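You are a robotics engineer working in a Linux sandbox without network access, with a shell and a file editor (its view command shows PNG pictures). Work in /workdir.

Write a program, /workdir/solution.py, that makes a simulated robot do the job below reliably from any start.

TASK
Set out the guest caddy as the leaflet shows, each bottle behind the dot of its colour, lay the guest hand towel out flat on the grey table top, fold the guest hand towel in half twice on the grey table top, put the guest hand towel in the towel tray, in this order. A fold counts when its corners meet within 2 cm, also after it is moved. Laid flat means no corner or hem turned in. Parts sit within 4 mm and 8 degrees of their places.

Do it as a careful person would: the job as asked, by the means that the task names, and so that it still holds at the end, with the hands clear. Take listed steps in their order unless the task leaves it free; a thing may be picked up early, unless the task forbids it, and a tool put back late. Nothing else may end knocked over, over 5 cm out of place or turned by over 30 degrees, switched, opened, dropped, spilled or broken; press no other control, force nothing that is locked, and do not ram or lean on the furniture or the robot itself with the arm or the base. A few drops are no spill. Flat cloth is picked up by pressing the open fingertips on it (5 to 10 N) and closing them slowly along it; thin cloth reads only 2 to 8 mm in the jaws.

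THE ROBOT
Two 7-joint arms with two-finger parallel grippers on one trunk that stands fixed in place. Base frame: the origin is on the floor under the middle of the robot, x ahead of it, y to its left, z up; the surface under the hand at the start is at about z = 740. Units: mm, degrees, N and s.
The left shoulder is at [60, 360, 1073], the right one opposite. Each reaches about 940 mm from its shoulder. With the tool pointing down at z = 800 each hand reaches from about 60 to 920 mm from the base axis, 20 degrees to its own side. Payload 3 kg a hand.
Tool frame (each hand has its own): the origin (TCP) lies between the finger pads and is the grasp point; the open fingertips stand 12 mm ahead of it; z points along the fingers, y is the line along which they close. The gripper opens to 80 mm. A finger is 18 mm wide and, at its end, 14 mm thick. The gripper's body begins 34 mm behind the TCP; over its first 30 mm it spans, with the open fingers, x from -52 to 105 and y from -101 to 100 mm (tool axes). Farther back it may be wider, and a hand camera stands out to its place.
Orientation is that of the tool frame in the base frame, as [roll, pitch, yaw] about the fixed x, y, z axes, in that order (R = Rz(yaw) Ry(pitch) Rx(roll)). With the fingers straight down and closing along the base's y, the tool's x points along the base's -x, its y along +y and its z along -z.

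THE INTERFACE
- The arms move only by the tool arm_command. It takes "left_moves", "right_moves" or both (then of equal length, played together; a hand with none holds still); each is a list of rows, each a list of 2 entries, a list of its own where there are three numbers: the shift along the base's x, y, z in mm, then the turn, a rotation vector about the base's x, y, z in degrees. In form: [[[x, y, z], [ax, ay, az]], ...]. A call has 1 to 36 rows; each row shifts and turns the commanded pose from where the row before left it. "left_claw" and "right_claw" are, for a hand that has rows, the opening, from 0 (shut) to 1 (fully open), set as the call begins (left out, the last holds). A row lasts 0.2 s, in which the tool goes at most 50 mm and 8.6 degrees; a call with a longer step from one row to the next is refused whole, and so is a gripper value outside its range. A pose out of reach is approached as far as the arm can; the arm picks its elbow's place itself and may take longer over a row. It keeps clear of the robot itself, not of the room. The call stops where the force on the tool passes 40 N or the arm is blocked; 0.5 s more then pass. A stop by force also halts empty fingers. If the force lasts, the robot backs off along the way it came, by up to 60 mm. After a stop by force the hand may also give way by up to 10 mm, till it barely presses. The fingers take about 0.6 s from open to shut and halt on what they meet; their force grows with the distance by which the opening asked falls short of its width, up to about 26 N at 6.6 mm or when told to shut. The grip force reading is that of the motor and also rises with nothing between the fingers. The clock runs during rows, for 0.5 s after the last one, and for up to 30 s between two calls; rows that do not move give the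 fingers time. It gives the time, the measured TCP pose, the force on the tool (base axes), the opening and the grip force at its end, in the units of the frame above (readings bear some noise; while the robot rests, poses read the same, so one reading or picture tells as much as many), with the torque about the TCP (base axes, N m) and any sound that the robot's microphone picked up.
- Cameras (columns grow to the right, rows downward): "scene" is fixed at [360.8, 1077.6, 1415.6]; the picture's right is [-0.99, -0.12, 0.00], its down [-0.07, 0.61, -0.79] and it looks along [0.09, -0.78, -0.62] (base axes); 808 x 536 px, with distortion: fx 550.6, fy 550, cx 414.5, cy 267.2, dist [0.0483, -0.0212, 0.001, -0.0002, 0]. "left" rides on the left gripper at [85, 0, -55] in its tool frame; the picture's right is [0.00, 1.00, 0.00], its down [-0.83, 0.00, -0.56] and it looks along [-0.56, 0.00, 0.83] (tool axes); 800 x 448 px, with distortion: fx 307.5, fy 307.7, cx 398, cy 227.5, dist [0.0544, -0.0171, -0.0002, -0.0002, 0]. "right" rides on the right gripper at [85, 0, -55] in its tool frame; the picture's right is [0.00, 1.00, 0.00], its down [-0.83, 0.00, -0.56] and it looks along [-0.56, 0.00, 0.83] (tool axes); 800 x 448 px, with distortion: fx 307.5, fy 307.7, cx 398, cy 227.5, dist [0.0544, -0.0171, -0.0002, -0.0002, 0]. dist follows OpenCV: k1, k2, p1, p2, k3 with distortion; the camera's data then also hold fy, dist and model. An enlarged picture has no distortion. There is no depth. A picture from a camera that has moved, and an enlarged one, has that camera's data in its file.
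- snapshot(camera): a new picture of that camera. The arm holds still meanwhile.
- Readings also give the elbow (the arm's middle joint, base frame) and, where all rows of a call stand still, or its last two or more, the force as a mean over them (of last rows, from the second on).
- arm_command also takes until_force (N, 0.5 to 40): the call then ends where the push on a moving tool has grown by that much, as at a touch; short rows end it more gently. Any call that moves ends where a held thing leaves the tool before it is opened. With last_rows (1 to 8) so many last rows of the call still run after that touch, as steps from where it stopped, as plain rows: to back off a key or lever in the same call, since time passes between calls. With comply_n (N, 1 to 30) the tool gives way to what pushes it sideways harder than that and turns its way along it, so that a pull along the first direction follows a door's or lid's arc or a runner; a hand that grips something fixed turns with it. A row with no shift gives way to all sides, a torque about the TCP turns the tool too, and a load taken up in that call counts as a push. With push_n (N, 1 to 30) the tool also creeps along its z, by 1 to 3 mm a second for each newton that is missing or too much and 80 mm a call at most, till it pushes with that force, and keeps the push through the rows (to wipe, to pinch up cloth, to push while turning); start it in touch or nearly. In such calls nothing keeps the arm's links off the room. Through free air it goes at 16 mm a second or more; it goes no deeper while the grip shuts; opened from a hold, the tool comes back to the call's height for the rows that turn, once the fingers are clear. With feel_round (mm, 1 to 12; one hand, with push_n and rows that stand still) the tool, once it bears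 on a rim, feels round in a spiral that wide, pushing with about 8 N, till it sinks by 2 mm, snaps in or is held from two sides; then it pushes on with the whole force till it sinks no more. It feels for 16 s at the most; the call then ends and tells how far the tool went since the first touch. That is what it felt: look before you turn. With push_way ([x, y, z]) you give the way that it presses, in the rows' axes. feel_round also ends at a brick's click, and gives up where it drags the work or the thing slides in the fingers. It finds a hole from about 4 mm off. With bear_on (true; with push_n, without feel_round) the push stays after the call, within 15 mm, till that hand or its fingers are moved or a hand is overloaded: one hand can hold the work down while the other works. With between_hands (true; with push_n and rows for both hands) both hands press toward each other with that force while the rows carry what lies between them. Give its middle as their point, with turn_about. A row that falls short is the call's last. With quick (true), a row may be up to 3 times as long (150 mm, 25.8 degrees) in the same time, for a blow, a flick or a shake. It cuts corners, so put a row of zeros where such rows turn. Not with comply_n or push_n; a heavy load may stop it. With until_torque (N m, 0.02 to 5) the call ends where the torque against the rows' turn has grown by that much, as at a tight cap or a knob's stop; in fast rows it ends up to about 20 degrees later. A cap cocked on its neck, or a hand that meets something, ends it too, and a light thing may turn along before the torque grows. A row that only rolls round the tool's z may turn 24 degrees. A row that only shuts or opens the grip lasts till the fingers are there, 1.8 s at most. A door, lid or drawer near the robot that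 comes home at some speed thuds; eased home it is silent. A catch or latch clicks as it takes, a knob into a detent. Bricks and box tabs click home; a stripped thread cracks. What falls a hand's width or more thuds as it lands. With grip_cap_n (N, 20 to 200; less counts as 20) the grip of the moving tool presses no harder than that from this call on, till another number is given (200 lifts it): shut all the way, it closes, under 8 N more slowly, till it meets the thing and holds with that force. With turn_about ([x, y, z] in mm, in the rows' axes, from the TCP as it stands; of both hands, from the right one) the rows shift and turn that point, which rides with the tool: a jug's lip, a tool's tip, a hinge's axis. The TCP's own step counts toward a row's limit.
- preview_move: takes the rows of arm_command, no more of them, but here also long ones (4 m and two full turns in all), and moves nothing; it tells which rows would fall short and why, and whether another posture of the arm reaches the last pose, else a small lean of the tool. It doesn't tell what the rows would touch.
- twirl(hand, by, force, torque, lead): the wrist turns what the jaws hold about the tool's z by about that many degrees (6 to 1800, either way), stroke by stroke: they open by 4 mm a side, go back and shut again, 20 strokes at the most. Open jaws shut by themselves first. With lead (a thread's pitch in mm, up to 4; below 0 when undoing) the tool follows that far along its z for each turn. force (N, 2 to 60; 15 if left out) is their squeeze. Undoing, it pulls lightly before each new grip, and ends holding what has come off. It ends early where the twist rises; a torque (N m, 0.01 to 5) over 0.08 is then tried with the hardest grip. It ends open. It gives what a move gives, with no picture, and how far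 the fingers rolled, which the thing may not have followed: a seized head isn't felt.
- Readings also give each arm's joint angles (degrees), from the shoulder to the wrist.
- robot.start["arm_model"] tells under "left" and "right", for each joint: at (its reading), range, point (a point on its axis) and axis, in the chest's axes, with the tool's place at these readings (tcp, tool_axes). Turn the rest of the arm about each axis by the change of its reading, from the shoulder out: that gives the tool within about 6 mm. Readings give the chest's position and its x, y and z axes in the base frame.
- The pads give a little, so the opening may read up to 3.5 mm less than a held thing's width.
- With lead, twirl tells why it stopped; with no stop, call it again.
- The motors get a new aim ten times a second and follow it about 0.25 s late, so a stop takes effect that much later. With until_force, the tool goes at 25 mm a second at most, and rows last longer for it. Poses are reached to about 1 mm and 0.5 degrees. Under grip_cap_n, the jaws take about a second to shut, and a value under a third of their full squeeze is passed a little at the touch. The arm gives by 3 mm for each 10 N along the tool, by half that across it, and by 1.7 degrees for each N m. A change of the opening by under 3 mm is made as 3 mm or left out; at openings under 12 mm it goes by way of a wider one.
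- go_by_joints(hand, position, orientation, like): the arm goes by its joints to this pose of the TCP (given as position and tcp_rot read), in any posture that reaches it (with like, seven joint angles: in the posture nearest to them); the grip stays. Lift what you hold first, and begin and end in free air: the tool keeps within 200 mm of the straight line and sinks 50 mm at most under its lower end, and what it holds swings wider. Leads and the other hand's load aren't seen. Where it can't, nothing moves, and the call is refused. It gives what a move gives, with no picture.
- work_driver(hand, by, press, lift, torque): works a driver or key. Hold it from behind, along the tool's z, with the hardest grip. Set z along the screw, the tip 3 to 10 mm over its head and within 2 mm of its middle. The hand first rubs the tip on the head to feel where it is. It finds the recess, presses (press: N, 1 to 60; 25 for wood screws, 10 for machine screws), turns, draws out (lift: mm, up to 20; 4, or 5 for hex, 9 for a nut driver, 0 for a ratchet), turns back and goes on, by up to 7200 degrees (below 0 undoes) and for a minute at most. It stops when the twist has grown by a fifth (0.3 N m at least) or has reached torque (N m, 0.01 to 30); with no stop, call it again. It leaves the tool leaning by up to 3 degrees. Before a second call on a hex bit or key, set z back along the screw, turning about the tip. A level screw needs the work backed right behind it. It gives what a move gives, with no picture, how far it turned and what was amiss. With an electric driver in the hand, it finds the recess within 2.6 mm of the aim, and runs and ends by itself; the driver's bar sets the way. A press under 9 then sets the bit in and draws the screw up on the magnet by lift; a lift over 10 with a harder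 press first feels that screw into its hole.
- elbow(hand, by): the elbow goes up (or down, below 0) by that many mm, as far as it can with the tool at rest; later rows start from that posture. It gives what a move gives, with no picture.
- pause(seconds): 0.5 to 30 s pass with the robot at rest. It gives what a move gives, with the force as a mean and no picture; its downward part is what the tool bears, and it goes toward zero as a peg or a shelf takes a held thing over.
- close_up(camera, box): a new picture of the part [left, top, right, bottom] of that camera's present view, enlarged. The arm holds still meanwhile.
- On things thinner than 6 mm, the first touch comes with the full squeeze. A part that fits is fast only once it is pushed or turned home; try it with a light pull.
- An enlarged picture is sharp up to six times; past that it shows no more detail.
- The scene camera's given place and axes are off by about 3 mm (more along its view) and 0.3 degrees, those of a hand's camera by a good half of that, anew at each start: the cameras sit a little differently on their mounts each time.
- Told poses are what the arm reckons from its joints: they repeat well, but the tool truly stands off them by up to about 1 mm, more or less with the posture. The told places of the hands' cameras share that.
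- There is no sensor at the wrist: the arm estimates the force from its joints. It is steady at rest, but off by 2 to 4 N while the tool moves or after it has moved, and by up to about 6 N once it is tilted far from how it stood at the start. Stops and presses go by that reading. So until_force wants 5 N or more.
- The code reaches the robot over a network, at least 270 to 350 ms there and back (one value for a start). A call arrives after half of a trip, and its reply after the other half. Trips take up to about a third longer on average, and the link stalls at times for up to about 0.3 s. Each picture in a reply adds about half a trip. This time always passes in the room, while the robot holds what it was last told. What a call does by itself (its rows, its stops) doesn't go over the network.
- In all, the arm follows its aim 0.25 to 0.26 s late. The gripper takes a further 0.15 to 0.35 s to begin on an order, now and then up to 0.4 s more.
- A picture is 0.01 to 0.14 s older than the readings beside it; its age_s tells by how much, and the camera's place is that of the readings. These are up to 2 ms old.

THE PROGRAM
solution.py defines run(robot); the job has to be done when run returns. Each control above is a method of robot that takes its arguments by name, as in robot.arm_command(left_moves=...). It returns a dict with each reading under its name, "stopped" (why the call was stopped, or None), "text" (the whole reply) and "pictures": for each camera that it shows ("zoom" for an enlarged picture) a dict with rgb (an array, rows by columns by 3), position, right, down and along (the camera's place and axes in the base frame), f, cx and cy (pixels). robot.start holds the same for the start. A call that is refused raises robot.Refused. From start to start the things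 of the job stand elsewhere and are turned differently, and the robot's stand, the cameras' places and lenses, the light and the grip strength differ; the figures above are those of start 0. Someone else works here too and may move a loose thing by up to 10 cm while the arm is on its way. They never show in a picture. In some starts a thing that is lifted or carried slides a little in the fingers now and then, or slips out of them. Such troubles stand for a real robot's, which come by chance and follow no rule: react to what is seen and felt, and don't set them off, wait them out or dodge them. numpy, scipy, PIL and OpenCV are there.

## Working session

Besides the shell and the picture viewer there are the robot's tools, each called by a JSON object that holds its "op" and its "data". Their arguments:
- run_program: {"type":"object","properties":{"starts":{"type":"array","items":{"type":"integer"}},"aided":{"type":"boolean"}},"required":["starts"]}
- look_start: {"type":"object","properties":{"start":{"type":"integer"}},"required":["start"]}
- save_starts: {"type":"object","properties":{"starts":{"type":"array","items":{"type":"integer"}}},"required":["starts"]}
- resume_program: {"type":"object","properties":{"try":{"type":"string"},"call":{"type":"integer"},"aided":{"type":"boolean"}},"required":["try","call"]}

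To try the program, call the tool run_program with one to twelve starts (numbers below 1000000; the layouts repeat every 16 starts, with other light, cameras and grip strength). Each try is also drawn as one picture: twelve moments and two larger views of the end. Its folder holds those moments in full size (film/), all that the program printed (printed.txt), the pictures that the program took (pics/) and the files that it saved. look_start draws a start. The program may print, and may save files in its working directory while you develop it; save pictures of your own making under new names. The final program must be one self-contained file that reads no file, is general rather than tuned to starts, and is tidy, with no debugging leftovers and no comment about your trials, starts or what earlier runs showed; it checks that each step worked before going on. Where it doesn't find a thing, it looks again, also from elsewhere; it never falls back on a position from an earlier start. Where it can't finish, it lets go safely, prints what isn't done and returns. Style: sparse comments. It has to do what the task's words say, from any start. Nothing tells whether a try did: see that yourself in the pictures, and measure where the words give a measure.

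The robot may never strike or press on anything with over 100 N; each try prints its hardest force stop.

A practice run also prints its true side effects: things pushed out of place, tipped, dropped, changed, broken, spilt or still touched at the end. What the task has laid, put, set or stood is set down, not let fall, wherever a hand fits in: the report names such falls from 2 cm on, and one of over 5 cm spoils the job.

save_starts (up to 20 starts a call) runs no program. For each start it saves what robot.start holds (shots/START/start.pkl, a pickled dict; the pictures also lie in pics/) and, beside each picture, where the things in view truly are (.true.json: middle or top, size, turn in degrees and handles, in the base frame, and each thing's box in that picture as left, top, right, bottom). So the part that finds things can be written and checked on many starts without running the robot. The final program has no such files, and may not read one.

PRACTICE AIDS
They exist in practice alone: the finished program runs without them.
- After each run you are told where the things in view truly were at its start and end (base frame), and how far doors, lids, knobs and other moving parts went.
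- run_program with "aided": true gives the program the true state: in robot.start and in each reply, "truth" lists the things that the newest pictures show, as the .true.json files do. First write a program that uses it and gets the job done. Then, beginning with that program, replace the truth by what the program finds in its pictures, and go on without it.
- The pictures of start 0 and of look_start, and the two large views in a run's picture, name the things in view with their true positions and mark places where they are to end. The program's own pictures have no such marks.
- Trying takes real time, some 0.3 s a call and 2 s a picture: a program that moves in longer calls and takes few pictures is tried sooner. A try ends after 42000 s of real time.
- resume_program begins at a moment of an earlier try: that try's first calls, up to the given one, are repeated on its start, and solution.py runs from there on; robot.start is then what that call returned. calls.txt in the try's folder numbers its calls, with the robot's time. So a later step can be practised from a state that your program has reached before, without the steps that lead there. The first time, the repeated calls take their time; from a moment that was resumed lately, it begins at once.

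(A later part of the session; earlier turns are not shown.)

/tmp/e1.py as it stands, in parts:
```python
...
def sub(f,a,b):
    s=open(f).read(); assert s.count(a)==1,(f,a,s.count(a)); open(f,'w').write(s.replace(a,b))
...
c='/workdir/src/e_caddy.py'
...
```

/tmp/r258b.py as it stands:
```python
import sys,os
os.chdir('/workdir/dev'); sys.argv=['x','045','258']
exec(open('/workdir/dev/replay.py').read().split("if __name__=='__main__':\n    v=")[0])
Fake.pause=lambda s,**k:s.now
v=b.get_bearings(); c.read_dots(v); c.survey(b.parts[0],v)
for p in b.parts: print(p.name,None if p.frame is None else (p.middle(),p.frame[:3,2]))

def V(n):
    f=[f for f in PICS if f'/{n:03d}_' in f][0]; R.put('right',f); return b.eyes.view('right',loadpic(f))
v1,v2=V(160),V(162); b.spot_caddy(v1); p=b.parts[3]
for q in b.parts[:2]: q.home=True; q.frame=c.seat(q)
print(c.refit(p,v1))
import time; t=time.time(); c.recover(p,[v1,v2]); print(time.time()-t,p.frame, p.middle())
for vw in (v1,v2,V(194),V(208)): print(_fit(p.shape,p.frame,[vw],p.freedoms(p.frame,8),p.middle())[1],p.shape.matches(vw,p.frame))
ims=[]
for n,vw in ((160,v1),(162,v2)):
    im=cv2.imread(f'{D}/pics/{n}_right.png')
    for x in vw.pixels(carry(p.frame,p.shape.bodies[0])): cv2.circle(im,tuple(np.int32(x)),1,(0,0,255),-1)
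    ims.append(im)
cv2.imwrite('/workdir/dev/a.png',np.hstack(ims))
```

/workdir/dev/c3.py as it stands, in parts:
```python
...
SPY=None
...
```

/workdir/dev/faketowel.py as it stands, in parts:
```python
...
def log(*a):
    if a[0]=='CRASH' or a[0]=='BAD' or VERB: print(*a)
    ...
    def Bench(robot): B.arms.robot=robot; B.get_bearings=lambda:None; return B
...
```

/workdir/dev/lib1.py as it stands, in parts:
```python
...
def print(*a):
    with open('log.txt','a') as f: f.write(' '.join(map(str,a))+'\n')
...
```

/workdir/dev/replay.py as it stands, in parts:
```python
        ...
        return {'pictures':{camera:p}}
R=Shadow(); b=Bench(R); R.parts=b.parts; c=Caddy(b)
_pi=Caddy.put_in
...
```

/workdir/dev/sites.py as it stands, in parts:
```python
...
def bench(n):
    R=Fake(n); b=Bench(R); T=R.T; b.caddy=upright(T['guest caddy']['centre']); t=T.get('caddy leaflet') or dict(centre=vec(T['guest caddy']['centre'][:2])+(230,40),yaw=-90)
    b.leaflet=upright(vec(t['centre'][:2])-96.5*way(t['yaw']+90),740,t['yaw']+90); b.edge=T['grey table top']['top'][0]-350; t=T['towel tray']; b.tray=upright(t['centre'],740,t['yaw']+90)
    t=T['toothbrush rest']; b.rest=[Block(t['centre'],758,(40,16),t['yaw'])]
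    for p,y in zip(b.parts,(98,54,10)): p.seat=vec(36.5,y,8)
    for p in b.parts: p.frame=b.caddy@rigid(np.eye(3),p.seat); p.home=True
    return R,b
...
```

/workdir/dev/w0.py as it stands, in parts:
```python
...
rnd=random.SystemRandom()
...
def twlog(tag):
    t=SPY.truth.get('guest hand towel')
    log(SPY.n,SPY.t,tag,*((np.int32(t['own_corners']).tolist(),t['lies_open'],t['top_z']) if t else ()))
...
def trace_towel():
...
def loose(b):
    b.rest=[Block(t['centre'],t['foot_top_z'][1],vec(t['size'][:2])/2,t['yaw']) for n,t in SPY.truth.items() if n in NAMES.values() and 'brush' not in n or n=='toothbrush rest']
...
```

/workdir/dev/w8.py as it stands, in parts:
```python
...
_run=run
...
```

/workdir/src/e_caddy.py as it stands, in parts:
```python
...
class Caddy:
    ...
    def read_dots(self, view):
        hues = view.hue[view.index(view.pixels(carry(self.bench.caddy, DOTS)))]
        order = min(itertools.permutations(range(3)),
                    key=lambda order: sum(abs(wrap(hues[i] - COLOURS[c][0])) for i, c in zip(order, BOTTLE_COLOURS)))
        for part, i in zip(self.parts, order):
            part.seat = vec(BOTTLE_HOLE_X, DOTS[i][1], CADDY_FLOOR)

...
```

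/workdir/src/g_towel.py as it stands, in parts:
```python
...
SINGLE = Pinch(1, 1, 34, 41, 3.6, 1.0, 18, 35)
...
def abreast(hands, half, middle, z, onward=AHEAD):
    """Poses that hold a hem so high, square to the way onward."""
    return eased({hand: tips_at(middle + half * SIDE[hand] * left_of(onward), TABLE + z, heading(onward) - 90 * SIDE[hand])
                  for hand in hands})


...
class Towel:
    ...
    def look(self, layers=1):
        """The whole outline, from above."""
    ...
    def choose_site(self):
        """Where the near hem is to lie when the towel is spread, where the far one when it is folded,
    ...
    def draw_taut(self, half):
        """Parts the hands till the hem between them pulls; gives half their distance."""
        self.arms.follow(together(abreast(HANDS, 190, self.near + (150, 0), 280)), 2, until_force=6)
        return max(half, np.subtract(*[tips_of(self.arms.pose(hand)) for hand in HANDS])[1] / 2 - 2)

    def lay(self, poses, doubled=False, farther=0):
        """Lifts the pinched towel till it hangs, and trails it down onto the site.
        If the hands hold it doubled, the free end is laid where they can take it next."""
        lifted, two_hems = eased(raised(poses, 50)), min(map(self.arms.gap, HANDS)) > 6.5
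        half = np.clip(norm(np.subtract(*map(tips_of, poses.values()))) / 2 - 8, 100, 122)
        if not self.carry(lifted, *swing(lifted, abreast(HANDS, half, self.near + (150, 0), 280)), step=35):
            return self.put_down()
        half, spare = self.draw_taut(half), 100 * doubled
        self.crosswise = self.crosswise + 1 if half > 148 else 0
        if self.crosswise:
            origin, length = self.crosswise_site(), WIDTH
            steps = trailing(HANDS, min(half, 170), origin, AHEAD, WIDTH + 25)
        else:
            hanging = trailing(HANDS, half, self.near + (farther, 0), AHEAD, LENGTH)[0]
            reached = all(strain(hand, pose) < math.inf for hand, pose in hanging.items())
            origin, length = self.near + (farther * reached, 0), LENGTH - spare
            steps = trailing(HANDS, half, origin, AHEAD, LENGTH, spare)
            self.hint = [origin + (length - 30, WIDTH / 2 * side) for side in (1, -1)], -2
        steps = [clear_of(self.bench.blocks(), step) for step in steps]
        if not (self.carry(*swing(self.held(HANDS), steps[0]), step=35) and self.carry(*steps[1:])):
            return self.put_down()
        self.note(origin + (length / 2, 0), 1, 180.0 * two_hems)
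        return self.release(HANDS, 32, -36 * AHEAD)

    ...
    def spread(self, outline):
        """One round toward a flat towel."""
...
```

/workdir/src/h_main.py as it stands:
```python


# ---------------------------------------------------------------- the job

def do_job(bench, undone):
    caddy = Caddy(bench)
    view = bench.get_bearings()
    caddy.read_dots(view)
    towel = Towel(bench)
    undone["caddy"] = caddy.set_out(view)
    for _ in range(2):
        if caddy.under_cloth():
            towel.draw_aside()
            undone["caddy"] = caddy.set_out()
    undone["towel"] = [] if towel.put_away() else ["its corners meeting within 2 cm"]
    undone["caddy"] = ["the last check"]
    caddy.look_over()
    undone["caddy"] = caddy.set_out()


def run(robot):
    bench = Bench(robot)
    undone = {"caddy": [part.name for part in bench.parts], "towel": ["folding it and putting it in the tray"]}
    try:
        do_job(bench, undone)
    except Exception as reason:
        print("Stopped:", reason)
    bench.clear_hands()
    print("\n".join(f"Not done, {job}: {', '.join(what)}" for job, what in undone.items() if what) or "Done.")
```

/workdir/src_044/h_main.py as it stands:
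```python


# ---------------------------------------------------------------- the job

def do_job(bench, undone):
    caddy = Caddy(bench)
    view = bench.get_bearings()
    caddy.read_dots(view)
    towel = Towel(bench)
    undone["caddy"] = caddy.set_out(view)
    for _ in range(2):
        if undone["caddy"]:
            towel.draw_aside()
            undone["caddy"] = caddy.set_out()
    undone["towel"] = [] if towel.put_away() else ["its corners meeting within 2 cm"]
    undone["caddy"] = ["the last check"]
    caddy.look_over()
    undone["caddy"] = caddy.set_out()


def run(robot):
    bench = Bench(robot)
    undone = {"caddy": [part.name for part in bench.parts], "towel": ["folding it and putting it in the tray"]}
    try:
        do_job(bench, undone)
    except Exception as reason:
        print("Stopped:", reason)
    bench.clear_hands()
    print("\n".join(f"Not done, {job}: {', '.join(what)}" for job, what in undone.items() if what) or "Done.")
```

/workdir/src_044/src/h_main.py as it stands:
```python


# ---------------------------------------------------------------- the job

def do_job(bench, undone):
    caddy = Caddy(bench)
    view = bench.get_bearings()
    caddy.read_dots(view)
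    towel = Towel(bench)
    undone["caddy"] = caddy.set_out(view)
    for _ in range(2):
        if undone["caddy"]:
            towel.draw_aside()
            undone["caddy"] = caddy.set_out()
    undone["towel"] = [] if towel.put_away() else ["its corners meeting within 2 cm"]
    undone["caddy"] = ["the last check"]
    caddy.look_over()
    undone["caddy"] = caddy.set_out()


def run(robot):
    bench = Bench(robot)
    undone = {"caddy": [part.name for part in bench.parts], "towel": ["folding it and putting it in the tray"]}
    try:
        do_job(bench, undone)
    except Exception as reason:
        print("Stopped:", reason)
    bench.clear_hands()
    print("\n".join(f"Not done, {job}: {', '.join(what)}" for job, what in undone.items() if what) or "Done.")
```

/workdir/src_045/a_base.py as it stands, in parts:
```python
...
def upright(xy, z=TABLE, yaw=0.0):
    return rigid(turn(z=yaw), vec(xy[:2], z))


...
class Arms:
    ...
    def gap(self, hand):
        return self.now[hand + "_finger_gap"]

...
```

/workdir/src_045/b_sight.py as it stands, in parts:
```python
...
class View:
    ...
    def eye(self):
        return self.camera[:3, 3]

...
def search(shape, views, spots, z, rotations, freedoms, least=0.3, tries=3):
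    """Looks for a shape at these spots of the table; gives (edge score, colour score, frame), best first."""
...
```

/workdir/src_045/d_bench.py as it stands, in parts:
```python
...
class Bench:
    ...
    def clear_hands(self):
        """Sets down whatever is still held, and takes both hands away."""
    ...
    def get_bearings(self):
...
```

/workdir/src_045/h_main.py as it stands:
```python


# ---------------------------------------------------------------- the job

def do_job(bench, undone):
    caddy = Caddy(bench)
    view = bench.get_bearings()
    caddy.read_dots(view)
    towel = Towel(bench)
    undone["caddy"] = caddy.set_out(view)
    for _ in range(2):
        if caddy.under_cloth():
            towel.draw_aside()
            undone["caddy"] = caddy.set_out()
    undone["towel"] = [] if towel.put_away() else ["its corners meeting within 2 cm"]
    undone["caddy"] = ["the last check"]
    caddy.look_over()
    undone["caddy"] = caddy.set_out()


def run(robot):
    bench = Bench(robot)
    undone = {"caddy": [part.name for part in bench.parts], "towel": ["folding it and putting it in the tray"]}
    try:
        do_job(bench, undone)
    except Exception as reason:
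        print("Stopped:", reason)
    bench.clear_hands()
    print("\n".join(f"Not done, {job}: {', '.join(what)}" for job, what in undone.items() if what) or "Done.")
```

```bash
cd /workdir; python - <<'E'
exec(open('/tmp/e1.py').read().split("g='/workdir")[0])
g='/workdir/src/g_towel.py'
sub(g,"self.draw_taut(half), 100 * doubled","self.draw_taut(half), 140 * doubled")
sub(g,"LENGTH - spare\n","LENGTH - 0.7 * spare\n")
E
cat > dev/z1.py <<'E'
LIMIT=430
_tr=trailing
def trailing_old(hands, half, origin, onward, length, spare=0):
    path = np.array([(length + 44, length + 14)] * 5 + [(length + 4, length - 16), (0.815 * length, 0.85 * length),
                                                         (0.45 * length, 0.44 * length), (60, 48), (SINGLE.in_jaws, 10)])
    if spare: path = np.maximum(path - (100, 0), (75, 45))
    return [abreast(hands, half, origin + far * onward, z, onward) for far, z in path]
_rel=Towel.release
def release(T,hands,gap=50,shift=(0,0)):
    if gap==32:
        T.eyes.look('right'); twlog('before release')
    return _rel(T,hands,gap,shift)
Towel.release=release
@guarded
def run(robot):
    global trailing
    if 'truth' not in robot.start and 'R' not in globals(): return _run(robot._r)
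    trace_towel()
    b=Bench(robot); b.get_bearings(); loose(b); T=Towel(b); T.choose_site()
    try:
        while SPY.t<LIMIT:
            o=T.look(); new=rnd.random()<0.62; trailing=_tr if new else trailing_old; log('PATH','new' if new else 'old')
            if o.area>0.977: T.relays=0
            T.spread(o)
    except GiveUp as e: log('GIVEUP',e)
    b.clear_hands()
E
dev/mk.sh w0 w8 z1; cd dev; timeout 550 python faketowel.py w0.py,w8.py,y2.py,y1t.py 1 -v 2>&1 | tail -12 | cut -c1-200; timeout 100 python fake.py 3 | tail -3 | cut -c1-200
```

```text
2609 solution.py
309  gauge l 4 ([-2, -22], [1, 1]) truth low..top [[9, 4, 3]]
309 0.0 INSP tray [3, 23] [[-206, 0, 3], [-206, -152, 3], [0, -152, 3]] 256 [197, 146, 197, 147]
BAD ['take_corner', 'pinch', 'pinch'] left [777.9 385.  786.2 -10.2   0.2   1.1] 635 33
318 0.0 pinch -> True  L4/1 d44 gap[11] [([22.8, 23.9], 0)] pitch[0] at[[778, 385]] 
BAD ['square_up', 'square_up', 'carry'] left [773.7 361.9 782.6 -10.2   0.2   1.1] 631 35
323 0.0 look a0.23 [197, 146, 197, 147] [[790, 274, 743], [816, 423, 743], [613, 459, 743], [587, 310, 743]] 1 750
324  gauge l 4 ([-2, -14], [1, 1]) truth low..top [[10, 4, 3]]
324 0.0 INSP tray [3, 15] [[-206, 0, 3], [-206, -152, 3], [0, -152, 3]] 256 [197, 146, 197, 147]
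324 0.0 TRAY True 14.7 [[-206, 0, 3], [-206, -152, 3], [0, -152, 3]] 256
324 0.0 DONE True
GIVEUP enough
  t 995Traceback (most recent call last):
  File "/workdir/dev/fake.py", line 60, in <module>
    c=Caddy(b); f=c.plan; [setattr(p,'seat',vec(36.5,y,8)) for p,y in zip(b.parts,(98,54,10))]
  File "/workdir/src/e_caddy.py", line 13, in __init__
    self.middle = bench.caddy[:2, 3].copy()
                  ~~~~~~~~~~~^^^^^^^
TypeError: 'NoneType' object is not subscriptable
```

```bash
cd /workdir; python - <<'E'
exec(open('/tmp/e1.py').read().split("g='/workdir")[0])
sub('/workdir/src/h_main.py','''    caddy = Caddy(bench)
    view = bench.get_bearings()
    caddy.read_dots(view)
    towel = Towel(bench)
''','''    view = bench.get_bearings()
    caddy, towel = Caddy(bench), Towel(bench)
    caddy.read_dots(view)
''')
sub('/workdir/dev/fake.py',"    c=Caddy(b); f=c.plan;","    b.caddy=upright(T['guest caddy']['centre']); c=Caddy(b); f=c.plan;")
sub('/workdir/dev/replay.py',"R.parts=b.parts; c=Caddy(b)","R.parts=b.parts; b.caddy=np.eye(4); c=Caddy(b); b.caddy=None")
sub('/workdir/dev/replay.py',"v=b.get_bearings(); c.read_dots(v)","v=b.get_bearings(); c.middle=b.caddy[:2,3].copy(); c.read_dots(v)")
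E
sed -i 's/v=b.get_bearings(); c.read_dots(v)/v=b.get_bearings(); c.middle=b.caddy[:2,3].copy(); c.read_dots(v)/' /tmp/r258b.py; python /tmp/r258b.py 2>&1 | tail -8 | cut -c1-200;  cd dev; timeout 100 python fake.py 3 | tail -3 | cut -c1-200; cd ..; dev/mk.sh w0 w8 z1
```

```text
    import time; t=time.time(); c.recover(p,[v1,v2]); print(time.time()-t,p.frame, p.middle())
                                                                                   ~~~~~~~~^^
  File "/workdir/src/c_things.py", line 151, in middle
    return carry(self.frame, (0, 0, self.height / 2))
  File "/workdir/src/a_base.py", line 88, in carry
    return np.asarray(points) @ frame[:3, :3].T + frame[:3, 3]
                                ~~~~~^^^^^^^^
TypeError: 'NoneType' object is not subscriptable
3
   toothbrush False (83, 'right', array([ 344., -256.,  766.,   55.,   -9.,  -12.]), array([436., -88., 755.,  60.,  -8., -13.])) 2
  => [] 276
2608 solution.py
```

{"op": "run_program", "data": {"starts": [288,289,290,291,294,295,296,297,298,299,301,302], "aided": true}}

```text
start 288: the program ran to its end; ended at 479 s after 172 calls; force stops 0; side effects: none; picture: runs/046_start288/film.png
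truly, at the start (base frame, mm): guest shampoo bottle middle [392.0, -57.0, 786.0], turned -105.0 degrees; guest conditioner bottle middle [401.0, -124.0, 786.0], turned -81.0 degrees; guest lotion bottle middle [530.0, 3.0, 786.0], turned 49.0 degrees; guest beaker middle [419.0, -332.0, 783.0], turned 76.0 degrees; guest soap dish middle [416.0, -207.0, 748.0], turned -90.0 degrees; guest soap middle [389.0, 14.0, 751.0], turned -128.0 degrees; guest toothbrush middle [327.0, -206.0, 761.0], turned -6.0 degrees; guest hand towel middle [465.0, 258.0, 761.0], its own corners [[486.0, 194.0, 743.0], [562.0, 259.0, 743.0], [553.0, 345.0, 743.0], [307.0, 329.0, 744.0]], 29% lying open; grey table top top [638.0, 200.0, 740.0], turned -90.0 degrees; towel tray top [496.0, 592.0, 746.0], turned -86.0 degrees; guest caddy middle [592.0, -160.0, 757.0], turned -90.0 degrees; caddy leaflet middle [829.0, -127.0, 873.0], turned -99.0 degrees; toothbrush rest middle [330.0, -182.0, 749.0], turned -96.0 degrees; towel tray middle [496.0, 592.0, 757.0], turned -86.0 degrees
truly, at the end (base frame, mm): guest shampoo bottle middle [392.0, -57.0, 786.0], turned -105.0 degrees; guest conditioner bottle middle [401.0, -124.0, 786.0], turned -81.0 degrees; guest lotion bottle middle [530.0, 3.0, 786.0], turned 49.0 degrees; guest beaker middle [419.0, -332.0, 783.0], turned 76.0 degrees; guest soap dish middle [416.0, -207.0, 748.0], turned -90.0 degrees; guest soap middle [389.0, 14.0, 751.0], turned -128.0 degrees; guest toothbrush middle [327.0, -206.0, 761.0], turned -6.0 degrees; guest hand towel middle [546.0, 284.0, 743.0], its own corners [[748.0, 131.0, 745.0], [755.0, 430.0, 743.0], [339.0, 428.0, 743.0], [336.0, 140.0, 744.0]], 100% lying open; grey table top top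 [638.0, 200.0, 740.0], turned -90.0 degrees; towel tray top [496.0, 592.0, 746.0], turned -86.0 degrees; towel tray middle [496.0, 592.0, 757.0], turned -86.0 degrees

start 289: the program ran to its end; ended at 461 s after 164 calls; force stops 0; side effects: none; picture: runs/046_start289/film.png
truly, at the start (base frame, mm): guest shampoo bottle middle [536.0, -304.0, 786.0], turned -77.0 degrees; guest conditioner bottle middle [527.0, -399.0, 786.0], turned -119.0 degrees; guest lotion bottle middle [709.0, -120.0, 786.0], turned 60.0 degrees; guest beaker middle [669.0, -528.0, 783.0], turned -93.0 degrees; guest soap dish middle [504.0, -160.0, 748.0], turned -106.0 degrees; guest soap middle [586.0, -470.0, 751.0], turned -98.0 degrees; guest toothbrush middle [471.0, -354.0, 761.0], turned 4.0 degrees; guest hand towel middle [665.0, 56.0, 762.0], its own corners [[708.0, -6.0, 743.0], [769.0, 61.0, 743.0], [714.0, 187.0, 743.0], [489.0, 79.0, 751.0]], 32% lying open; grey table top top [738.0, 0.0, 740.0], turned -90.0 degrees; towel tray top [702.0, 367.0, 746.0], turned -100.0 degrees; guest caddy middle [692.0, -360.0, 757.0], turned -90.0 degrees; toothbrush rest middle [470.0, -330.0, 749.0], turned -86.0 degrees; caddy leaflet middle [922.0, -384.0, 873.0], turned -86.0 degrees; towel tray middle [702.0, 367.0, 757.0], turned -100.0 degrees
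truly, at the end (base frame, mm): guest shampoo bottle middle [536.0, -304.0, 786.0], turned -77.0 degrees; guest conditioner bottle middle [527.0, -399.0, 786.0], turned -119.0 degrees; guest lotion bottle middle [709.0, -120.0, 786.0], turned 60.0 degrees; guest beaker middle [669.0, -528.0, 783.0], turned -93.0 degrees; guest soap dish middle [504.0, -160.0, 748.0], turned -106.0 degrees; guest soap middle [586.0, -470.0, 751.0], turned -98.0 degrees; guest toothbrush middle [471.0, -354.0, 761.0], turned 4.0 degrees; guest hand towel middle [623.0, 65.0, 743.0], its own corners [[829.0, -84.0, 743.0], [828.0, 212.0, 743.0], [426.0, 213.0, 750.0], [418.0, -82.0, 743.0]], 99% lying open; grey table top top [738.0, 0.0, 740.0], turned -90.0 degrees; towel tray top [702.0, 367.0, 746.0], turned -100.0 degrees

start 290: the program ran to its end; ended at 485 s after 174 calls; force stops 0; side effects: none; picture: runs/046_start290/film.png
truly, at the start (base frame, mm): guest shampoo bottle middle [456.0, -272.0, 786.0], turned -75.0 degrees; guest conditioner bottle middle [504.0, -356.0, 786.0], turned -73.0 degrees; guest lotion bottle middle [627.0, -190.0, 786.0], turned 150.0 degrees; guest beaker middle [405.0, -535.0, 783.0], turned -145.0 degrees; guest soap dish middle [499.0, -126.0, 748.0], turned 168.0 degrees; guest soap middle [523.0, -475.0, 751.0], turned 98.0 degrees; guest toothbrush middle [399.0, -397.0, 761.0], turned 2.0 degrees; guest hand towel middle [534.0, -11.0, 763.0], its own corners [[572.0, -74.0, 743.0], [634.0, 3.0, 743.0], [595.0, 107.0, 743.0], [361.0, 25.0, 748.0]], 31% lying open; grey table top top [688.0, 0.0, 740.0], turned -90.0 degrees; towel tray top [577.0, 376.0, 746.0], turned -85.0 degrees; guest caddy middle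 [642.0, -360.0, 757.0], turned -90.0 degrees; toothbrush rest middle [400.0, -373.0, 749.0], turned -88.0 degrees; towel tray middle [577.0, 376.0, 757.0], turned -85.0 degrees; caddy leaflet middle [857.0, -412.0, 873.0], turned -87.0 degrees
truly, at the end (base frame, mm): guest shampoo bottle middle [456.0, -272.0, 786.0], turned -75.0 degrees; guest conditioner bottle middle [504.0, -356.0, 786.0], turned -73.0 degrees; guest lotion bottle middle [627.0, -190.0, 786.0], turned 150.0 degrees; guest beaker middle [405.0, -535.0, 783.0], turned -145.0 degrees; guest soap dish middle [499.0, -126.0, 748.0], turned 168.0 degrees; guest soap middle [523.0, -475.0, 751.0], turned 98.0 degrees; guest toothbrush middle [399.0, -397.0, 761.0], turned 2.0 degrees; guest hand towel middle [502.0, 81.0, 746.0], its own corners [[470.0, -73.0, 750.0], [481.0, 219.0, 748.0], [666.0, 229.0, 743.0], [662.0, -68.0, 743.0]], 69% lying open; grey table top top [688.0, 0.0, 740.0], turned -90.0 degrees; towel tray top [577.0, 376.0, 746.0], turned -85.0 degrees

start 291: the program ran to its end; ended at 463 s after 168 calls; force stops 0; side effects: none; picture: runs/046_start291/film.png
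truly, at the start (base frame, mm): guest shampoo bottle middle [403.0, -168.0, 786.0], turned -92.0 degrees; guest conditioner bottle middle [491.0, -309.0, 786.0], turned -75.0 degrees; guest lotion bottle middle [489.0, -104.0, 786.0], turned 80.0 degrees; guest beaker middle [482.0, -374.0, 783.0], turned 179.0 degrees; guest soap dish middle [374.0, -439.0, 748.0], turned 0.0 degrees; guest soap middle [457.0, -239.0, 751.0], turned -39.0 degrees; guest toothbrush middle [331.0, -274.0, 761.0], turned -35.0 degrees; guest hand towel middle [467.0, 102.0, 761.0], its own corners [[466.0, 32.0, 743.0], [560.0, 66.0, 743.0], [583.0, 159.0, 743.0], [339.0, 221.0, 748.0]], 30% lying open; grey table top top [638.0, 100.0, 740.0], turned -90.0 degrees; towel tray top [487.0, 505.0, 746.0], turned -81.0 degrees; guest caddy middle [592.0, -260.0, 757.0], turned -90.0 degrees; caddy leaflet middle [802.0, -172.0, 873.0], turned -92.0 degrees; toothbrush rest middle [346.0, -255.0, 749.0], turned -125.0 degrees; towel tray middle [487.0, 505.0, 757.0], turned -81.0 degrees
truly, at the end (base frame, mm): guest shampoo bottle middle [403.0, -168.0, 786.0], turned -92.0 degrees; guest conditioner bottle middle [491.0, -309.0, 786.0], turned -75.0 degrees; guest lotion bottle middle [489.0, -104.0, 786.0], turned 80.0 degrees; guest beaker middle [482.0, -374.0, 783.0], turned 179.0 degrees; guest soap dish middle [374.0, -439.0, 748.0], turned 0.0 degrees; guest soap middle [457.0, -239.0, 751.0], turned -39.0 degrees; guest toothbrush middle [331.0, -274.0, 761.0], turned -35.0 degrees; guest hand towel middle [588.0, 227.0, 743.0], its own corners [[384.0, 77.0, 746.0], [381.0, 371.0, 743.0], [797.0, 370.0, 747.0], [789.0, 74.0, 748.0]], 100% lying open; grey table top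 top [638.0, 100.0, 740.0], turned -90.0 degrees; towel tray top [487.0, 505.0, 746.0], turned -81.0 degrees; towel tray middle [487.0, 505.0, 757.0], turned -81.0 degrees

start 294: the program ran to its end; ended at 465 s after 169 calls; force stops 0; side effects: none; picture: runs/046_start294/film.png
truly, at the start (base frame, mm): guest shampoo bottle middle [527.0, -348.0, 786.0], turned -116.0 degrees; guest conditioner bottle middle [572.0, -422.0, 786.0], turned -62.0 degrees; guest lotion bottle middle [544.0, -259.0, 786.0], turned -116.0 degrees; guest beaker middle [485.0, -512.0, 783.0], turned -132.0 degrees; guest soap dish middle [505.0, -194.0, 748.0], turned -174.0 degrees; guest soap middle [613.0, -581.0, 751.0], turned -149.0 degrees; guest toothbrush middle [459.0, -369.0, 761.0], turned 8.0 degrees; guest hand towel middle [559.0, 25.0, 762.0], its own corners [[569.0, -44.0, 743.0], [658.0, 7.0, 743.0], [660.0, 98.0, 743.0], [413.0, 118.0, 752.0]], 30% lying open; grey table top top [738.0, 0.0, 740.0], turned -90.0 degrees; towel tray top [644.0, 351.0, 746.0], turned -68.0 degrees; toothbrush rest middle [457.0, -345.0, 749.0], turned -82.0 degrees; guest caddy middle [692.0, -360.0, 757.0], turned -90.0 degrees; towel tray middle [644.0, 351.0, 757.0], turned -68.0 degrees
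truly, at the end (base frame, mm): guest shampoo bottle middle [527.0, -348.0, 786.0], turned -116.0 degrees; guest conditioner bottle middle [572.0, -422.0, 786.0], turned -62.0 degrees; guest lotion bottle middle [544.0, -259.0, 786.0], turned -116.0 degrees; guest beaker middle [485.0, -512.0, 783.0], turned -132.0 degrees; guest soap dish middle [505.0, -194.0, 748.0], turned -174.0 degrees; guest soap middle [613.0, -581.0, 751.0], turned -149.0 degrees; guest toothbrush middle [459.0, -369.0, 761.0], turned 8.0 degrees; guest hand towel middle [621.0, 24.0, 743.0], its own corners [[827.0, 175.0, 743.0], [826.0, -123.0, 743.0], [416.0, -124.0, 744.0], [416.0, 162.0, 743.0]], 98% lying open; grey table top top [738.0, 0.0, 740.0], turned -90.0 degrees; towel tray top [644.0, 351.0, 746.0], turned -68.0 degrees

start 295: the program ran to its end; ended at 476 s after 166 calls; force stops 0; side effects: none; picture: runs/046_start295/film.png
truly, at the start (base frame, mm): guest shampoo bottle middle [517.0, -238.0, 786.0], turned -74.0 degrees; guest conditioner bottle middle [457.0, -206.0, 786.0], turned -107.0 degrees; guest lotion bottle middle [632.0, -84.0, 786.0], turned -81.0 degrees; guest beaker middle [518.0, -423.0, 783.0], turned -135.0 degrees; guest soap dish middle [443.0, -84.0, 748.0], turned -19.0 degrees; guest soap middle [459.0, -317.0, 751.0], turned -97.0 degrees; guest toothbrush middle [390.0, -254.0, 761.0], turned 3.0 degrees; guest hand towel middle [560.0, 168.0, 761.0], its own corners [[583.0, 101.0, 743.0], [658.0, 165.0, 743.0], [643.0, 267.0, 743.0], [400.0, 240.0, 750.0]], 31% lying open; grey table top top [688.0, 100.0, 740.0], turned -90.0 degrees; towel tray top [634.0, 421.0, 746.0], turned -79.0 degrees; guest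 caddy middle [642.0, -260.0, 757.0], turned -90.0 degrees; caddy leaflet middle [878.0, -207.0, 873.0], turned -90.0 degrees; towel tray middle [634.0, 421.0, 757.0], turned -79.0 degrees; toothbrush rest middle [390.0, -230.0, 749.0], turned -87.0 degrees
truly, at the end (base frame, mm): guest shampoo bottle middle [517.0, -238.0, 786.0], turned -74.0 degrees; guest conditioner bottle middle [457.0, -206.0, 786.0], turned -107.0 degrees; guest lotion bottle middle [632.0, -84.0, 786.0], turned -81.0 degrees; guest beaker middle [518.0, -423.0, 783.0], turned -135.0 degrees; guest soap dish middle [443.0, -84.0, 748.0], turned -19.0 degrees; guest soap middle [459.0, -317.0, 751.0], turned -97.0 degrees; guest toothbrush middle [390.0, -254.0, 761.0], turned 3.0 degrees; guest hand towel middle [569.0, 123.0, 743.0], its own corners [[777.0, -25.0, 743.0], [775.0, 271.0, 743.0], [361.0, 267.0, 743.0], [361.0, -24.0, 745.0]], 99% lying open; grey table top top [688.0, 100.0, 740.0], turned -90.0 degrees; towel tray top [634.0, 421.0, 746.0], turned -79.0 degrees

start 296: the program ran to its end; ended at 481 s after 166 calls; force stops 0; side effects: none; picture: runs/046_start296/film.png
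truly, at the start (base frame, mm): guest shampoo bottle middle [458.0, -277.0, 786.0], turned -167.0 degrees; guest conditioner bottle middle [514.0, -324.0, 786.0], turned -109.0 degrees; guest lotion bottle middle [515.0, -236.0, 786.0], turned -18.0 degrees; guest beaker middle [502.0, -511.0, 783.0], turned -84.0 degrees; guest soap dish middle [501.0, -132.0, 748.0], turned 102.0 degrees; guest soap middle [500.0, -423.0, 751.0], turned -83.0 degrees; guest toothbrush middle [395.0, -379.0, 761.0], turned 1.0 degrees; guest hand towel middle [535.0, 144.0, 766.0], its own corners [[567.0, 83.0, 743.0], [632.0, 150.0, 743.0], [606.0, 247.0, 773.0], [369.0, 194.0, 744.0]], 28% lying open; grey table top top [688.0, 50.0, 740.0], turned -90.0 degrees; towel tray top [646.0, 365.0, 746.0], turned -64.0 degrees; towel tray middle [646.0, 365.0, 757.0], turned -64.0 degrees; toothbrush rest middle [396.0, -355.0, 749.0], turned -89.0 degrees; guest caddy middle [642.0, -310.0, 757.0], turned -90.0 degrees
truly, at the end (base frame, mm): guest shampoo bottle middle [458.0, -277.0, 786.0], turned -167.0 degrees; guest conditioner bottle middle [514.0, -324.0, 786.0], turned -109.0 degrees; guest lotion bottle middle [515.0, -236.0, 786.0], turned -18.0 degrees; guest beaker middle [502.0, -511.0, 783.0], turned -84.0 degrees; guest soap dish middle [501.0, -132.0, 748.0], turned 102.0 degrees; guest soap middle [500.0, -423.0, 751.0], turned -83.0 degrees; guest toothbrush middle [395.0, -379.0, 761.0], turned 1.0 degrees; guest hand towel middle [529.0, -38.0, 745.0], its own corners [[723.0, -184.0, 775.0], [742.0, 89.0, 743.0], [335.0, 128.0, 743.0], [320.0, -151.0, 734.0]], 96% lying open; grey table top top [688.0, 50.0, 740.0], turned -90.0 degrees; towel tray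 top [646.0, 365.0, 746.0], turned -64.0 degrees

start 297: the program ran to its end; ended at 466 s after 171 calls; force stops 0; side effects: none; picture: runs/046_start297/film.png
truly, at the start (base frame, mm): guest shampoo bottle middle [537.0, -326.0, 786.0], turned -88.0 degrees; guest conditioner bottle middle [518.0, -406.0, 786.0], turned -104.0 degrees; guest lotion bottle middle [649.0, -196.0, 786.0], turned -76.0 degrees; guest beaker middle [404.0, -519.0, 783.0], turned -141.0 degrees; guest soap dish middle [461.0, -320.0, 748.0], turned -79.0 degrees; guest soap middle [451.0, -432.0, 751.0], turned -84.0 degrees; guest toothbrush middle [380.0, -380.0, 761.0], turned -10.0 degrees; guest hand towel middle [541.0, -4.0, 762.0], its own corners [[577.0, -67.0, 743.0], [646.0, 13.0, 743.0], [619.0, 90.0, 743.0], [368.0, 39.0, 750.0]], 31% lying open; grey table top top [688.0, 0.0, 740.0], turned -90.0 degrees; towel tray top [629.0, 373.0, 746.0], turned -69.0 degrees; guest caddy middle [642.0, -360.0, 757.0], turned -90.0 degrees; toothbrush rest middle [386.0, -357.0, 749.0], turned -100.0 degrees; towel tray middle [629.0, 373.0, 757.0], turned -69.0 degrees; caddy leaflet middle [885.0, -298.0, 873.0], turned -94.0 degrees
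truly, at the end (base frame, mm): guest shampoo bottle middle [537.0, -326.0, 786.0], turned -88.0 degrees; guest conditioner bottle middle [518.0, -406.0, 786.0], turned -104.0 degrees; guest lotion bottle middle [649.0, -196.0, 786.0], turned -76.0 degrees; guest beaker middle [404.0, -519.0, 783.0], turned -141.0 degrees; guest soap dish middle [461.0, -320.0, 748.0], turned -79.0 degrees; guest soap middle [451.0, -432.0, 751.0], turned -84.0 degrees; guest toothbrush middle [380.0, -380.0, 761.0], turned -10.0 degrees; guest hand towel middle [519.0, 15.0, 748.0], its own corners [[418.0, -116.0, 769.0], [427.0, 147.0, 796.0], [695.0, 165.0, 747.0], [696.0, -130.0, 745.0]], 69% lying open; grey table top top [688.0, 0.0, 740.0], turned -90.0 degrees; towel tray top [629.0, 373.0, 746.0], turned -69.0 degrees

start 298: the program ran to its end; ended at 447 s after 166 calls; force stops 0; side effects: none; picture: runs/046_start298/film.png
truly, at the start (base frame, mm): guest shampoo bottle middle [524.0, -312.0, 786.0], turned -56.0 degrees; guest conditioner bottle middle [574.0, -410.0, 786.0], turned -112.0 degrees; guest lotion bottle middle [462.0, -221.0, 786.0], turned 67.0 degrees; guest beaker middle [473.0, -513.0, 783.0], turned -128.0 degrees; guest soap dish middle [558.0, -151.0, 748.0], turned 177.0 degrees; guest soap middle [648.0, -562.0, 751.0], turned -40.0 degrees; guest toothbrush middle [443.0, -365.0, 761.0], turned -14.0 degrees; guest hand towel middle [576.0, -14.0, 762.0], its own corners [[592.0, -81.0, 743.0], [677.0, -26.0, 743.0], [666.0, 76.0, 743.0], [423.0, 66.0, 747.0]], 29% lying open; grey table top top [738.0, 0.0, 740.0], turned -90.0 degrees; towel tray top [710.0, 374.0, 746.0], turned -68.0 degrees; toothbrush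 rest middle [450.0, -343.0, 749.0], turned -104.0 degrees; guest caddy middle [692.0, -360.0, 757.0], turned -90.0 degrees; towel tray middle [710.0, 374.0, 757.0], turned -68.0 degrees
truly, at the end (base frame, mm): guest shampoo bottle middle [524.0, -312.0, 786.0], turned -56.0 degrees; guest conditioner bottle middle [574.0, -410.0, 786.0], turned -112.0 degrees; guest lotion bottle middle [462.0, -221.0, 786.0], turned 67.0 degrees; guest beaker middle [473.0, -513.0, 783.0], turned -128.0 degrees; guest soap dish middle [558.0, -151.0, 748.0], turned 177.0 degrees; guest soap middle [648.0, -562.0, 751.0], turned -40.0 degrees; guest toothbrush middle [443.0, -365.0, 761.0], turned -14.0 degrees; guest hand towel middle [624.0, 39.0, 743.0], its own corners [[829.0, -110.0, 743.0], [827.0, 187.0, 743.0], [433.0, 187.0, 750.0], [412.0, -102.0, 743.0]], 100% lying open; towel tray top [710.0, 374.0, 746.0], turned -68.0 degrees

start 299: the program ran to its end; ended at 494 s after 183 calls; force stops 0; side effects: none; picture: runs/046_start299/film.png
truly, at the start (base frame, mm): guest shampoo bottle middle [463.0, -386.0, 786.0], turned -68.0 degrees; guest conditioner bottle middle [537.0, -498.0, 786.0], turned 90.0 degrees; guest lotion bottle middle [633.0, -244.0, 786.0], turned -102.0 degrees; guest beaker middle [435.0, -598.0, 783.0], turned -54.0 degrees; guest soap dish middle [478.0, -240.0, 748.0], turned -113.0 degrees; guest soap middle [613.0, -631.0, 751.0], turned 162.0 degrees; guest toothbrush middle [398.0, -417.0, 761.0], turned -5.0 degrees; guest hand towel middle [600.0, -21.0, 762.0], its own corners [[631.0, -81.0, 743.0], [697.0, -11.0, 743.0], [682.0, 72.0, 743.0], [441.0, 40.0, 752.0]], 29% lying open; grey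 table top top [688.0, -50.0, 740.0], turned -90.0 degrees; towel tray top [575.0, 300.0, 746.0], turned -113.0 degrees; toothbrush rest middle [401.0, -393.0, 749.0], turned -95.0 degrees; guest caddy middle [642.0, -410.0, 757.0], turned -90.0 degrees; towel tray middle [575.0, 300.0, 757.0], turned -113.0 degrees
truly, at the end (base frame, mm): guest shampoo bottle middle [463.0, -386.0, 786.0], turned -68.0 degrees; guest conditioner bottle middle [537.0, -498.0, 786.0], turned 90.0 degrees; guest lotion bottle middle [633.0, -244.0, 786.0], turned -102.0 degrees; guest beaker middle [435.0, -598.0, 783.0], turned -54.0 degrees; guest soap dish middle [478.0, -240.0, 748.0], turned -113.0 degrees; guest soap middle [613.0, -631.0, 751.0], turned 162.0 degrees; guest toothbrush middle [398.0, -417.0, 761.0], turned -5.0 degrees; guest hand towel middle [576.0, -31.0, 743.0], its own corners [[733.0, -191.0, 743.0], [760.0, 105.0, 743.0], [382.0, 127.0, 745.0], [358.0, -161.0, 747.0]], 95% lying open; grey table top top [688.0, -50.0, 740.0], turned -90.0 degrees; towel tray top [575.0, 300.0, 746.0], turned -113.0 degrees; toothbrush rest middle [401.0, -393.0, 749.0], turned -95.0 degrees

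start 301: the program ran to its end; ended at 505 s after 175 calls; force stops 0; side effects: none; picture: runs/046_start301/film.png
truly, at the start (base frame, mm): guest shampoo bottle middle [350.0, -200.0, 786.0], turned -107.0 degrees; guest conditioner bottle middle [384.0, -343.0, 786.0], turned 98.0 degrees; guest lotion bottle middle [425.0, -22.0, 786.0], turned -17.0 degrees; guest beaker middle [565.0, -435.0, 783.0], turned 168.0 degrees; guest soap dish middle [243.0, -96.0, 748.0], turned -101.0 degrees; guest soap middle [296.0, -397.0, 751.0], turned -89.0 degrees; guest toothbrush middle [235.0, -243.0, 761.0], turned 5.0 degrees; guest hand towel middle [417.0, 143.0, 761.0], its own corners [[420.0, 74.0, 743.0], [514.0, 120.0, 743.0], [526.0, 203.0, 743.0], [281.0, 246.0, 749.0]], 31% lying open; grey table top top [538.0, 100.0, 740.0], turned -90.0 degrees; towel tray top [393.0, 395.0, 746.0], turned -75.0 degrees; guest caddy middle [492.0, -260.0, 757.0], turned -90.0 degrees; towel tray middle [393.0, 395.0, 757.0], turned -75.0 degrees; caddy leaflet middle [745.0, -130.0, 873.0], turned -85.0 degrees; toothbrush rest middle [235.0, -219.0, 749.0], turned -85.0 degrees
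truly, at the end (base frame, mm): guest shampoo bottle middle [350.0, -200.0, 786.0], turned -107.0 degrees; guest conditioner bottle middle [384.0, -343.0, 786.0], turned 98.0 degrees; guest lotion bottle middle [391.0, -123.0, 755.0], turned -88.0 degrees; guest beaker middle [565.0, -435.0, 783.0], turned 168.0 degrees; guest soap dish middle [231.0, -92.0, 748.0], turned -101.0 degrees; guest soap middle [296.0, -397.0, 751.0], turned -89.0 degrees; guest toothbrush middle [235.0, -243.0, 761.0], turned 5.0 degrees; guest hand towel middle [397.0, 77.0, 744.0], its own corners [[602.0, -69.0, 746.0], [604.0, 229.0, 743.0], [190.0, 216.0, 743.0], [191.0, -70.0, 761.0]], 100% lying open; grey table top top [538.0, 100.0, 740.0], turned -90.0 degrees; towel tray top [390.0, 396.0, 746.0], turned -77.0 degrees; towel tray middle [390.0, 396.0, 757.0], turned -77.0 degrees

start 302: the program ran to its end; ended at 483 s after 178 calls; force stops 0; side effects: none; picture: runs/046_start302/film.png
truly, at the start (base frame, mm): guest shampoo bottle middle [348.0, -99.0, 786.0], turned -17.0 degrees; guest conditioner bottle middle [383.0, -300.0, 786.0], turned -146.0 degrees; guest lotion bottle middle [438.0, -33.0, 786.0], turned 175.0 degrees; guest beaker middle [306.0, -399.0, 783.0], turned -75.0 degrees; guest soap dish middle [352.0, -14.0, 748.0], turned -147.0 degrees; guest soap middle [342.0, -167.0, 751.0], turned 94.0 degrees; guest toothbrush middle [287.0, -214.0, 761.0], turned 0.0 degrees; guest hand towel middle [445.0, 213.0, 761.0], its own corners [[448.0, 146.0, 743.0], [541.0, 188.0, 743.0], [555.0, 268.0, 743.0], [309.0, 320.0, 748.0]], 30% lying open; grey table top top [588.0, 150.0, 740.0], turned -90.0 degrees; towel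 tray top [449.0, 557.0, 746.0], turned -61.0 degrees; caddy leaflet middle [765.0, -162.0, 873.0], turned -89.0 degrees; guest caddy middle [542.0, -210.0, 757.0], turned -90.0 degrees; towel tray middle [449.0, 557.0, 757.0], turned -61.0 degrees; toothbrush rest middle [288.0, -190.0, 749.0], turned -90.0 degrees
truly, at the end (base frame, mm): guest shampoo bottle middle [348.0, -99.0, 786.0], turned -17.0 degrees; guest conditioner bottle middle [383.0, -300.0, 786.0], turned -146.0 degrees; guest lotion bottle middle [438.0, -33.0, 786.0], turned 175.0 degrees; guest beaker middle [306.0, -399.0, 783.0], turned -75.0 degrees; guest soap dish middle [352.0, -14.0, 748.0], turned -147.0 degrees; guest soap middle [342.0, -167.0, 751.0], turned 94.0 degrees; guest toothbrush middle [287.0, -214.0, 761.0], turned 0.0 degrees; guest hand towel middle [540.0, 227.0, 756.0], its own corners [[546.0, 363.0, 743.0], [702.0, 305.0, 744.0], [594.0, 307.0, 748.0], [485.0, 230.0, 781.0]], 35% lying open; grey table top top [588.0, 150.0, 740.0], turned -90.0 degrees; towel tray top [449.0, 557.0, 746.0], turned -61.0 degrees; towel tray middle [449.0, 557.0, 757.0], turned -61.0 degrees
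```

```bash
cd /workdir; cat > /tmp/lay3.py <<'E'
import glob,re,ast,numpy as np,collections,sys
rows=[]
for d in sorted(glob.glob(f'/workdir/runs/{sys.argv[1]}_start*')):
    near=None; pend=None; prev=None; gaps=None; path='new'; out=[]
    for l in open(d+'/log.txt'):
        m=re.search(r'choose_site -> None\s+\[\s*([-\d.]+)\s+([-\d.]+)',l)
        if m: near=np.array([float(m[1]),float(m[2])]); out.append(f'{near}')
        if l.startswith('PATH'): path=l.split()[1]
        m=re.search(r'pinch -> (\w+)\s+L(\d)/(\d) d\d+ gap(\[.*?\])',l)
        if m: gaps=m[4]; out+=['miss']*(m[1]!='True')
        for w in ('drag ->','shake_out','put_down'):
            if w in l: out.append(w.split()[0])
        if 'lay s' in l: pend=dict(gaps=gaps,prev=prev,path=path,kind=l.split()[1])
        m=re.search(r'draw_taut [\d.]+ -> ([\d.]+)',l)
        if m and pend:
            if float(m[1])>148: pend['kind']='cross'
        m=re.search(r'before release (\[\[.*\]\])',l)
        if m and pend: pend['before']=np.sort(np.array(ast.literal_eval(m[1]))[:,0])-near[0]
        m=re.search(r'^\d+ ([\d.]+) look a([\d.]+) (False|\[.*?\]) (\[\[.*\]\])',l)
        if m:
            C=np.array(ast.literal_eval(m[4])); a=float(m[2])
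            if pend and 'before' in pend:
                xs=np.sort(C[:,0])-near[0]; rows.append((d[-12:],float(m[1]),near,a,m[3],xs,pend)); out.append(f"{pend['path'][0]}{pend['kind'][:2]}")
            out.append(m[2]); pend=None; prev=a
    print(d[-3:],' '.join(out))
for p in('old','new'):
    v=[r for r in rows if r[6]['path']==p and r[6]['kind']=='sure']; X=np.array([r[5] for r in v if r[3]>.9]); B=np.array([r[6]['before'] for r in v if r[3]>.9])
    if len(v): print(p,len(v),'flat',sum(r[3]>=.975 for r in v),X.mean(0).round(),X.std(0).round(),'before',B.mean(0).round(),B.std(0).round())
    for r in v:
        if r[3]<.975: print('   ',r[0][-3:],r[1],r[3],r[4],r[5].round(),r[6]['before'].round(),r[6]['gaps'],r[6]['prev'])
E
python /tmp/lay3.py 046
```

```text
288 [363.3 286. ] 0.29 nsh 0.67 osu 1.00 osh 0.72 nsu 1.00 osu 1.00 osu 0.99 nsu 1.00
289 [421.7  68.8] 0.32 osu 0.99 nsu 1.00 nsu 0.99 nsu 1.00 osu 0.97 nsu 1.00 nsu 0.99
290 [373.1  86.1] 0.32 osu 0.99 osu 1.00 nsu 0.95 osu 0.89 osu 1.00 nsu 1.00 nsu 0.96
291 [371.5 218.4] 0.30 nsu 0.95 nsh 0.72 nsh 0.48 miss 0.46 ncr 0.73 nsu 1.01 osu 1.01
294 [414.4  20.5] 0.30 nsu 0.99 osu 1.00 osu 0.98 nsu 0.99 osu 0.98 nsu 0.99 nsu 1.00
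295 [357.4 121.6] 0.31 nsu 1.00 osu 0.99 nsu 1.00 nsu 1.00 osu 1.00 nsu 1.01 nsu 1.00
296 [348.9 -16. ] 0.30 drag 0.34 nsu 0.93 osu 0.99 drag 0.77 osu 0.91 drag 0.77 nsu 0.94 drag 0.78
297 [363.9  29. ] 0.31 osh 0.67 osh 0.38 nsu 0.60 nsh 0.27 nsh 0.27 nsh 0.37 ncr 0.32
298 [421.6  45.7] 0.29 osu 0.95 osu 0.99 osu 0.99 nsu 0.99 osu 0.98 nsu 0.99 osu 0.99
299 [372.9 -20. ] 0.30 osu 0.99 nsu 1.01 nsu 1.00 nsu 0.99 nsu 1.00 nsu 0.91 nsh 0.56 miss 0.54
301 [208.6  65.4] 0.31 drag 0.38 nsu 0.97 drag 0.60 drag 0.56 nsu 0.62 nsu 0.96 drag 0.56 drag 0.53 ncr 0.92
302 [369.3 228.3] 0.30 osu 1.00 osu 1.00 nsu 1.00 nsu 1.00 nsh 0.68 drag 0.54 miss 0.55 miss 0.54 put_down
old 25 flat 21 [ -8.   2. 399. 410.] [14. 10. 23. 14.] before [ 32.  35. 400. 410.] [ 9.  1. 22. 14.]
    289 298.8 0.97 [411, 297, 397, 291] [  8.   8. 403. 418.] [ 35.  36. 403. 418.] [5.0, 4.8] 1.0
    290 251.1 0.89 [365, 298, 381, 291] [-55. -54. 317. 335.] [ 39.  42. 344. 351.] [4.8, 5.2] 0.95
    296 266.8 0.91 [371, 296, 410, 300] [-27. -18. 309. 373.] [-10.  34. 312. 373.] [4.6, 3.5] 0.77
    298 74.8 0.95 [398, 294, 412, 291] [ -9.   3. 403. 404.] [ 34.  35. 403. 404.] [4.9, 4.9] 0.29
new 36 flat 26 [  3.  10. 405. 415.] [ 6.  6. 23. 17.] before [ 33.  36. 405. 415.] [ 6.  2. 22. 17.]
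    290 186.4 0.95 [390, 302, 395, 294] [  2.  12. 382. 387.] [ 35.  36. 382. 387.] [3.3, 3.3] 1.0
    290 427.4 0.96 [394, 302, 397, 297] [ -1.   1. 374. 382.] [ 37.  37. 374. 382.] [4.4, 4.4] 1.0
    291 84.2 0.95 [399, 303, 397, 298] [  0.   4. 378. 380.] [ 36.  36. 380. 380.] [4.8, 4.8] 0.3
    296 109.8 0.93 [362, 303, 412, 289] [  7.  16. 362. 417.] [ 34.  34. 362. 417.] [4.8, 5.1] 0.34
    296 369.0 0.94 [405, 280, 410, 286] [-25.  13. 367. 415.] [  1.  35. 368. 415.] [4.4, 3.9] 0.77
    297 194.1 0.6 [255, 297, 249, 297] [138. 141. 230. 234.] [163. 164. 250. 258.] [4.3, 5.0] 0.38
    299 348.1 0.91 [379, 305, 381, 292] [  4.   7. 348. 350.] [ 36.  37. 348. 350.] [4.0, 5.1] 1.0
    301 115.7 0.97 [395, 298, 416, 294] [ -2.   9. 372. 411.] [ 33.  36. 372. 411.] [4.6, 3.8] 0.38
    301 241.1 0.62 [191, 414, 360, 345] [ 19.  94. 102. 295.] [ 37. 109. 117. 312.] [5.2, 4.6] 0.56
    301 303.5 0.96 [412, 298, 377, 293] [ 10.  24. 343. 403.] [ 35.  42. 345. 401.] [3.2, 4.9] 0.62
```

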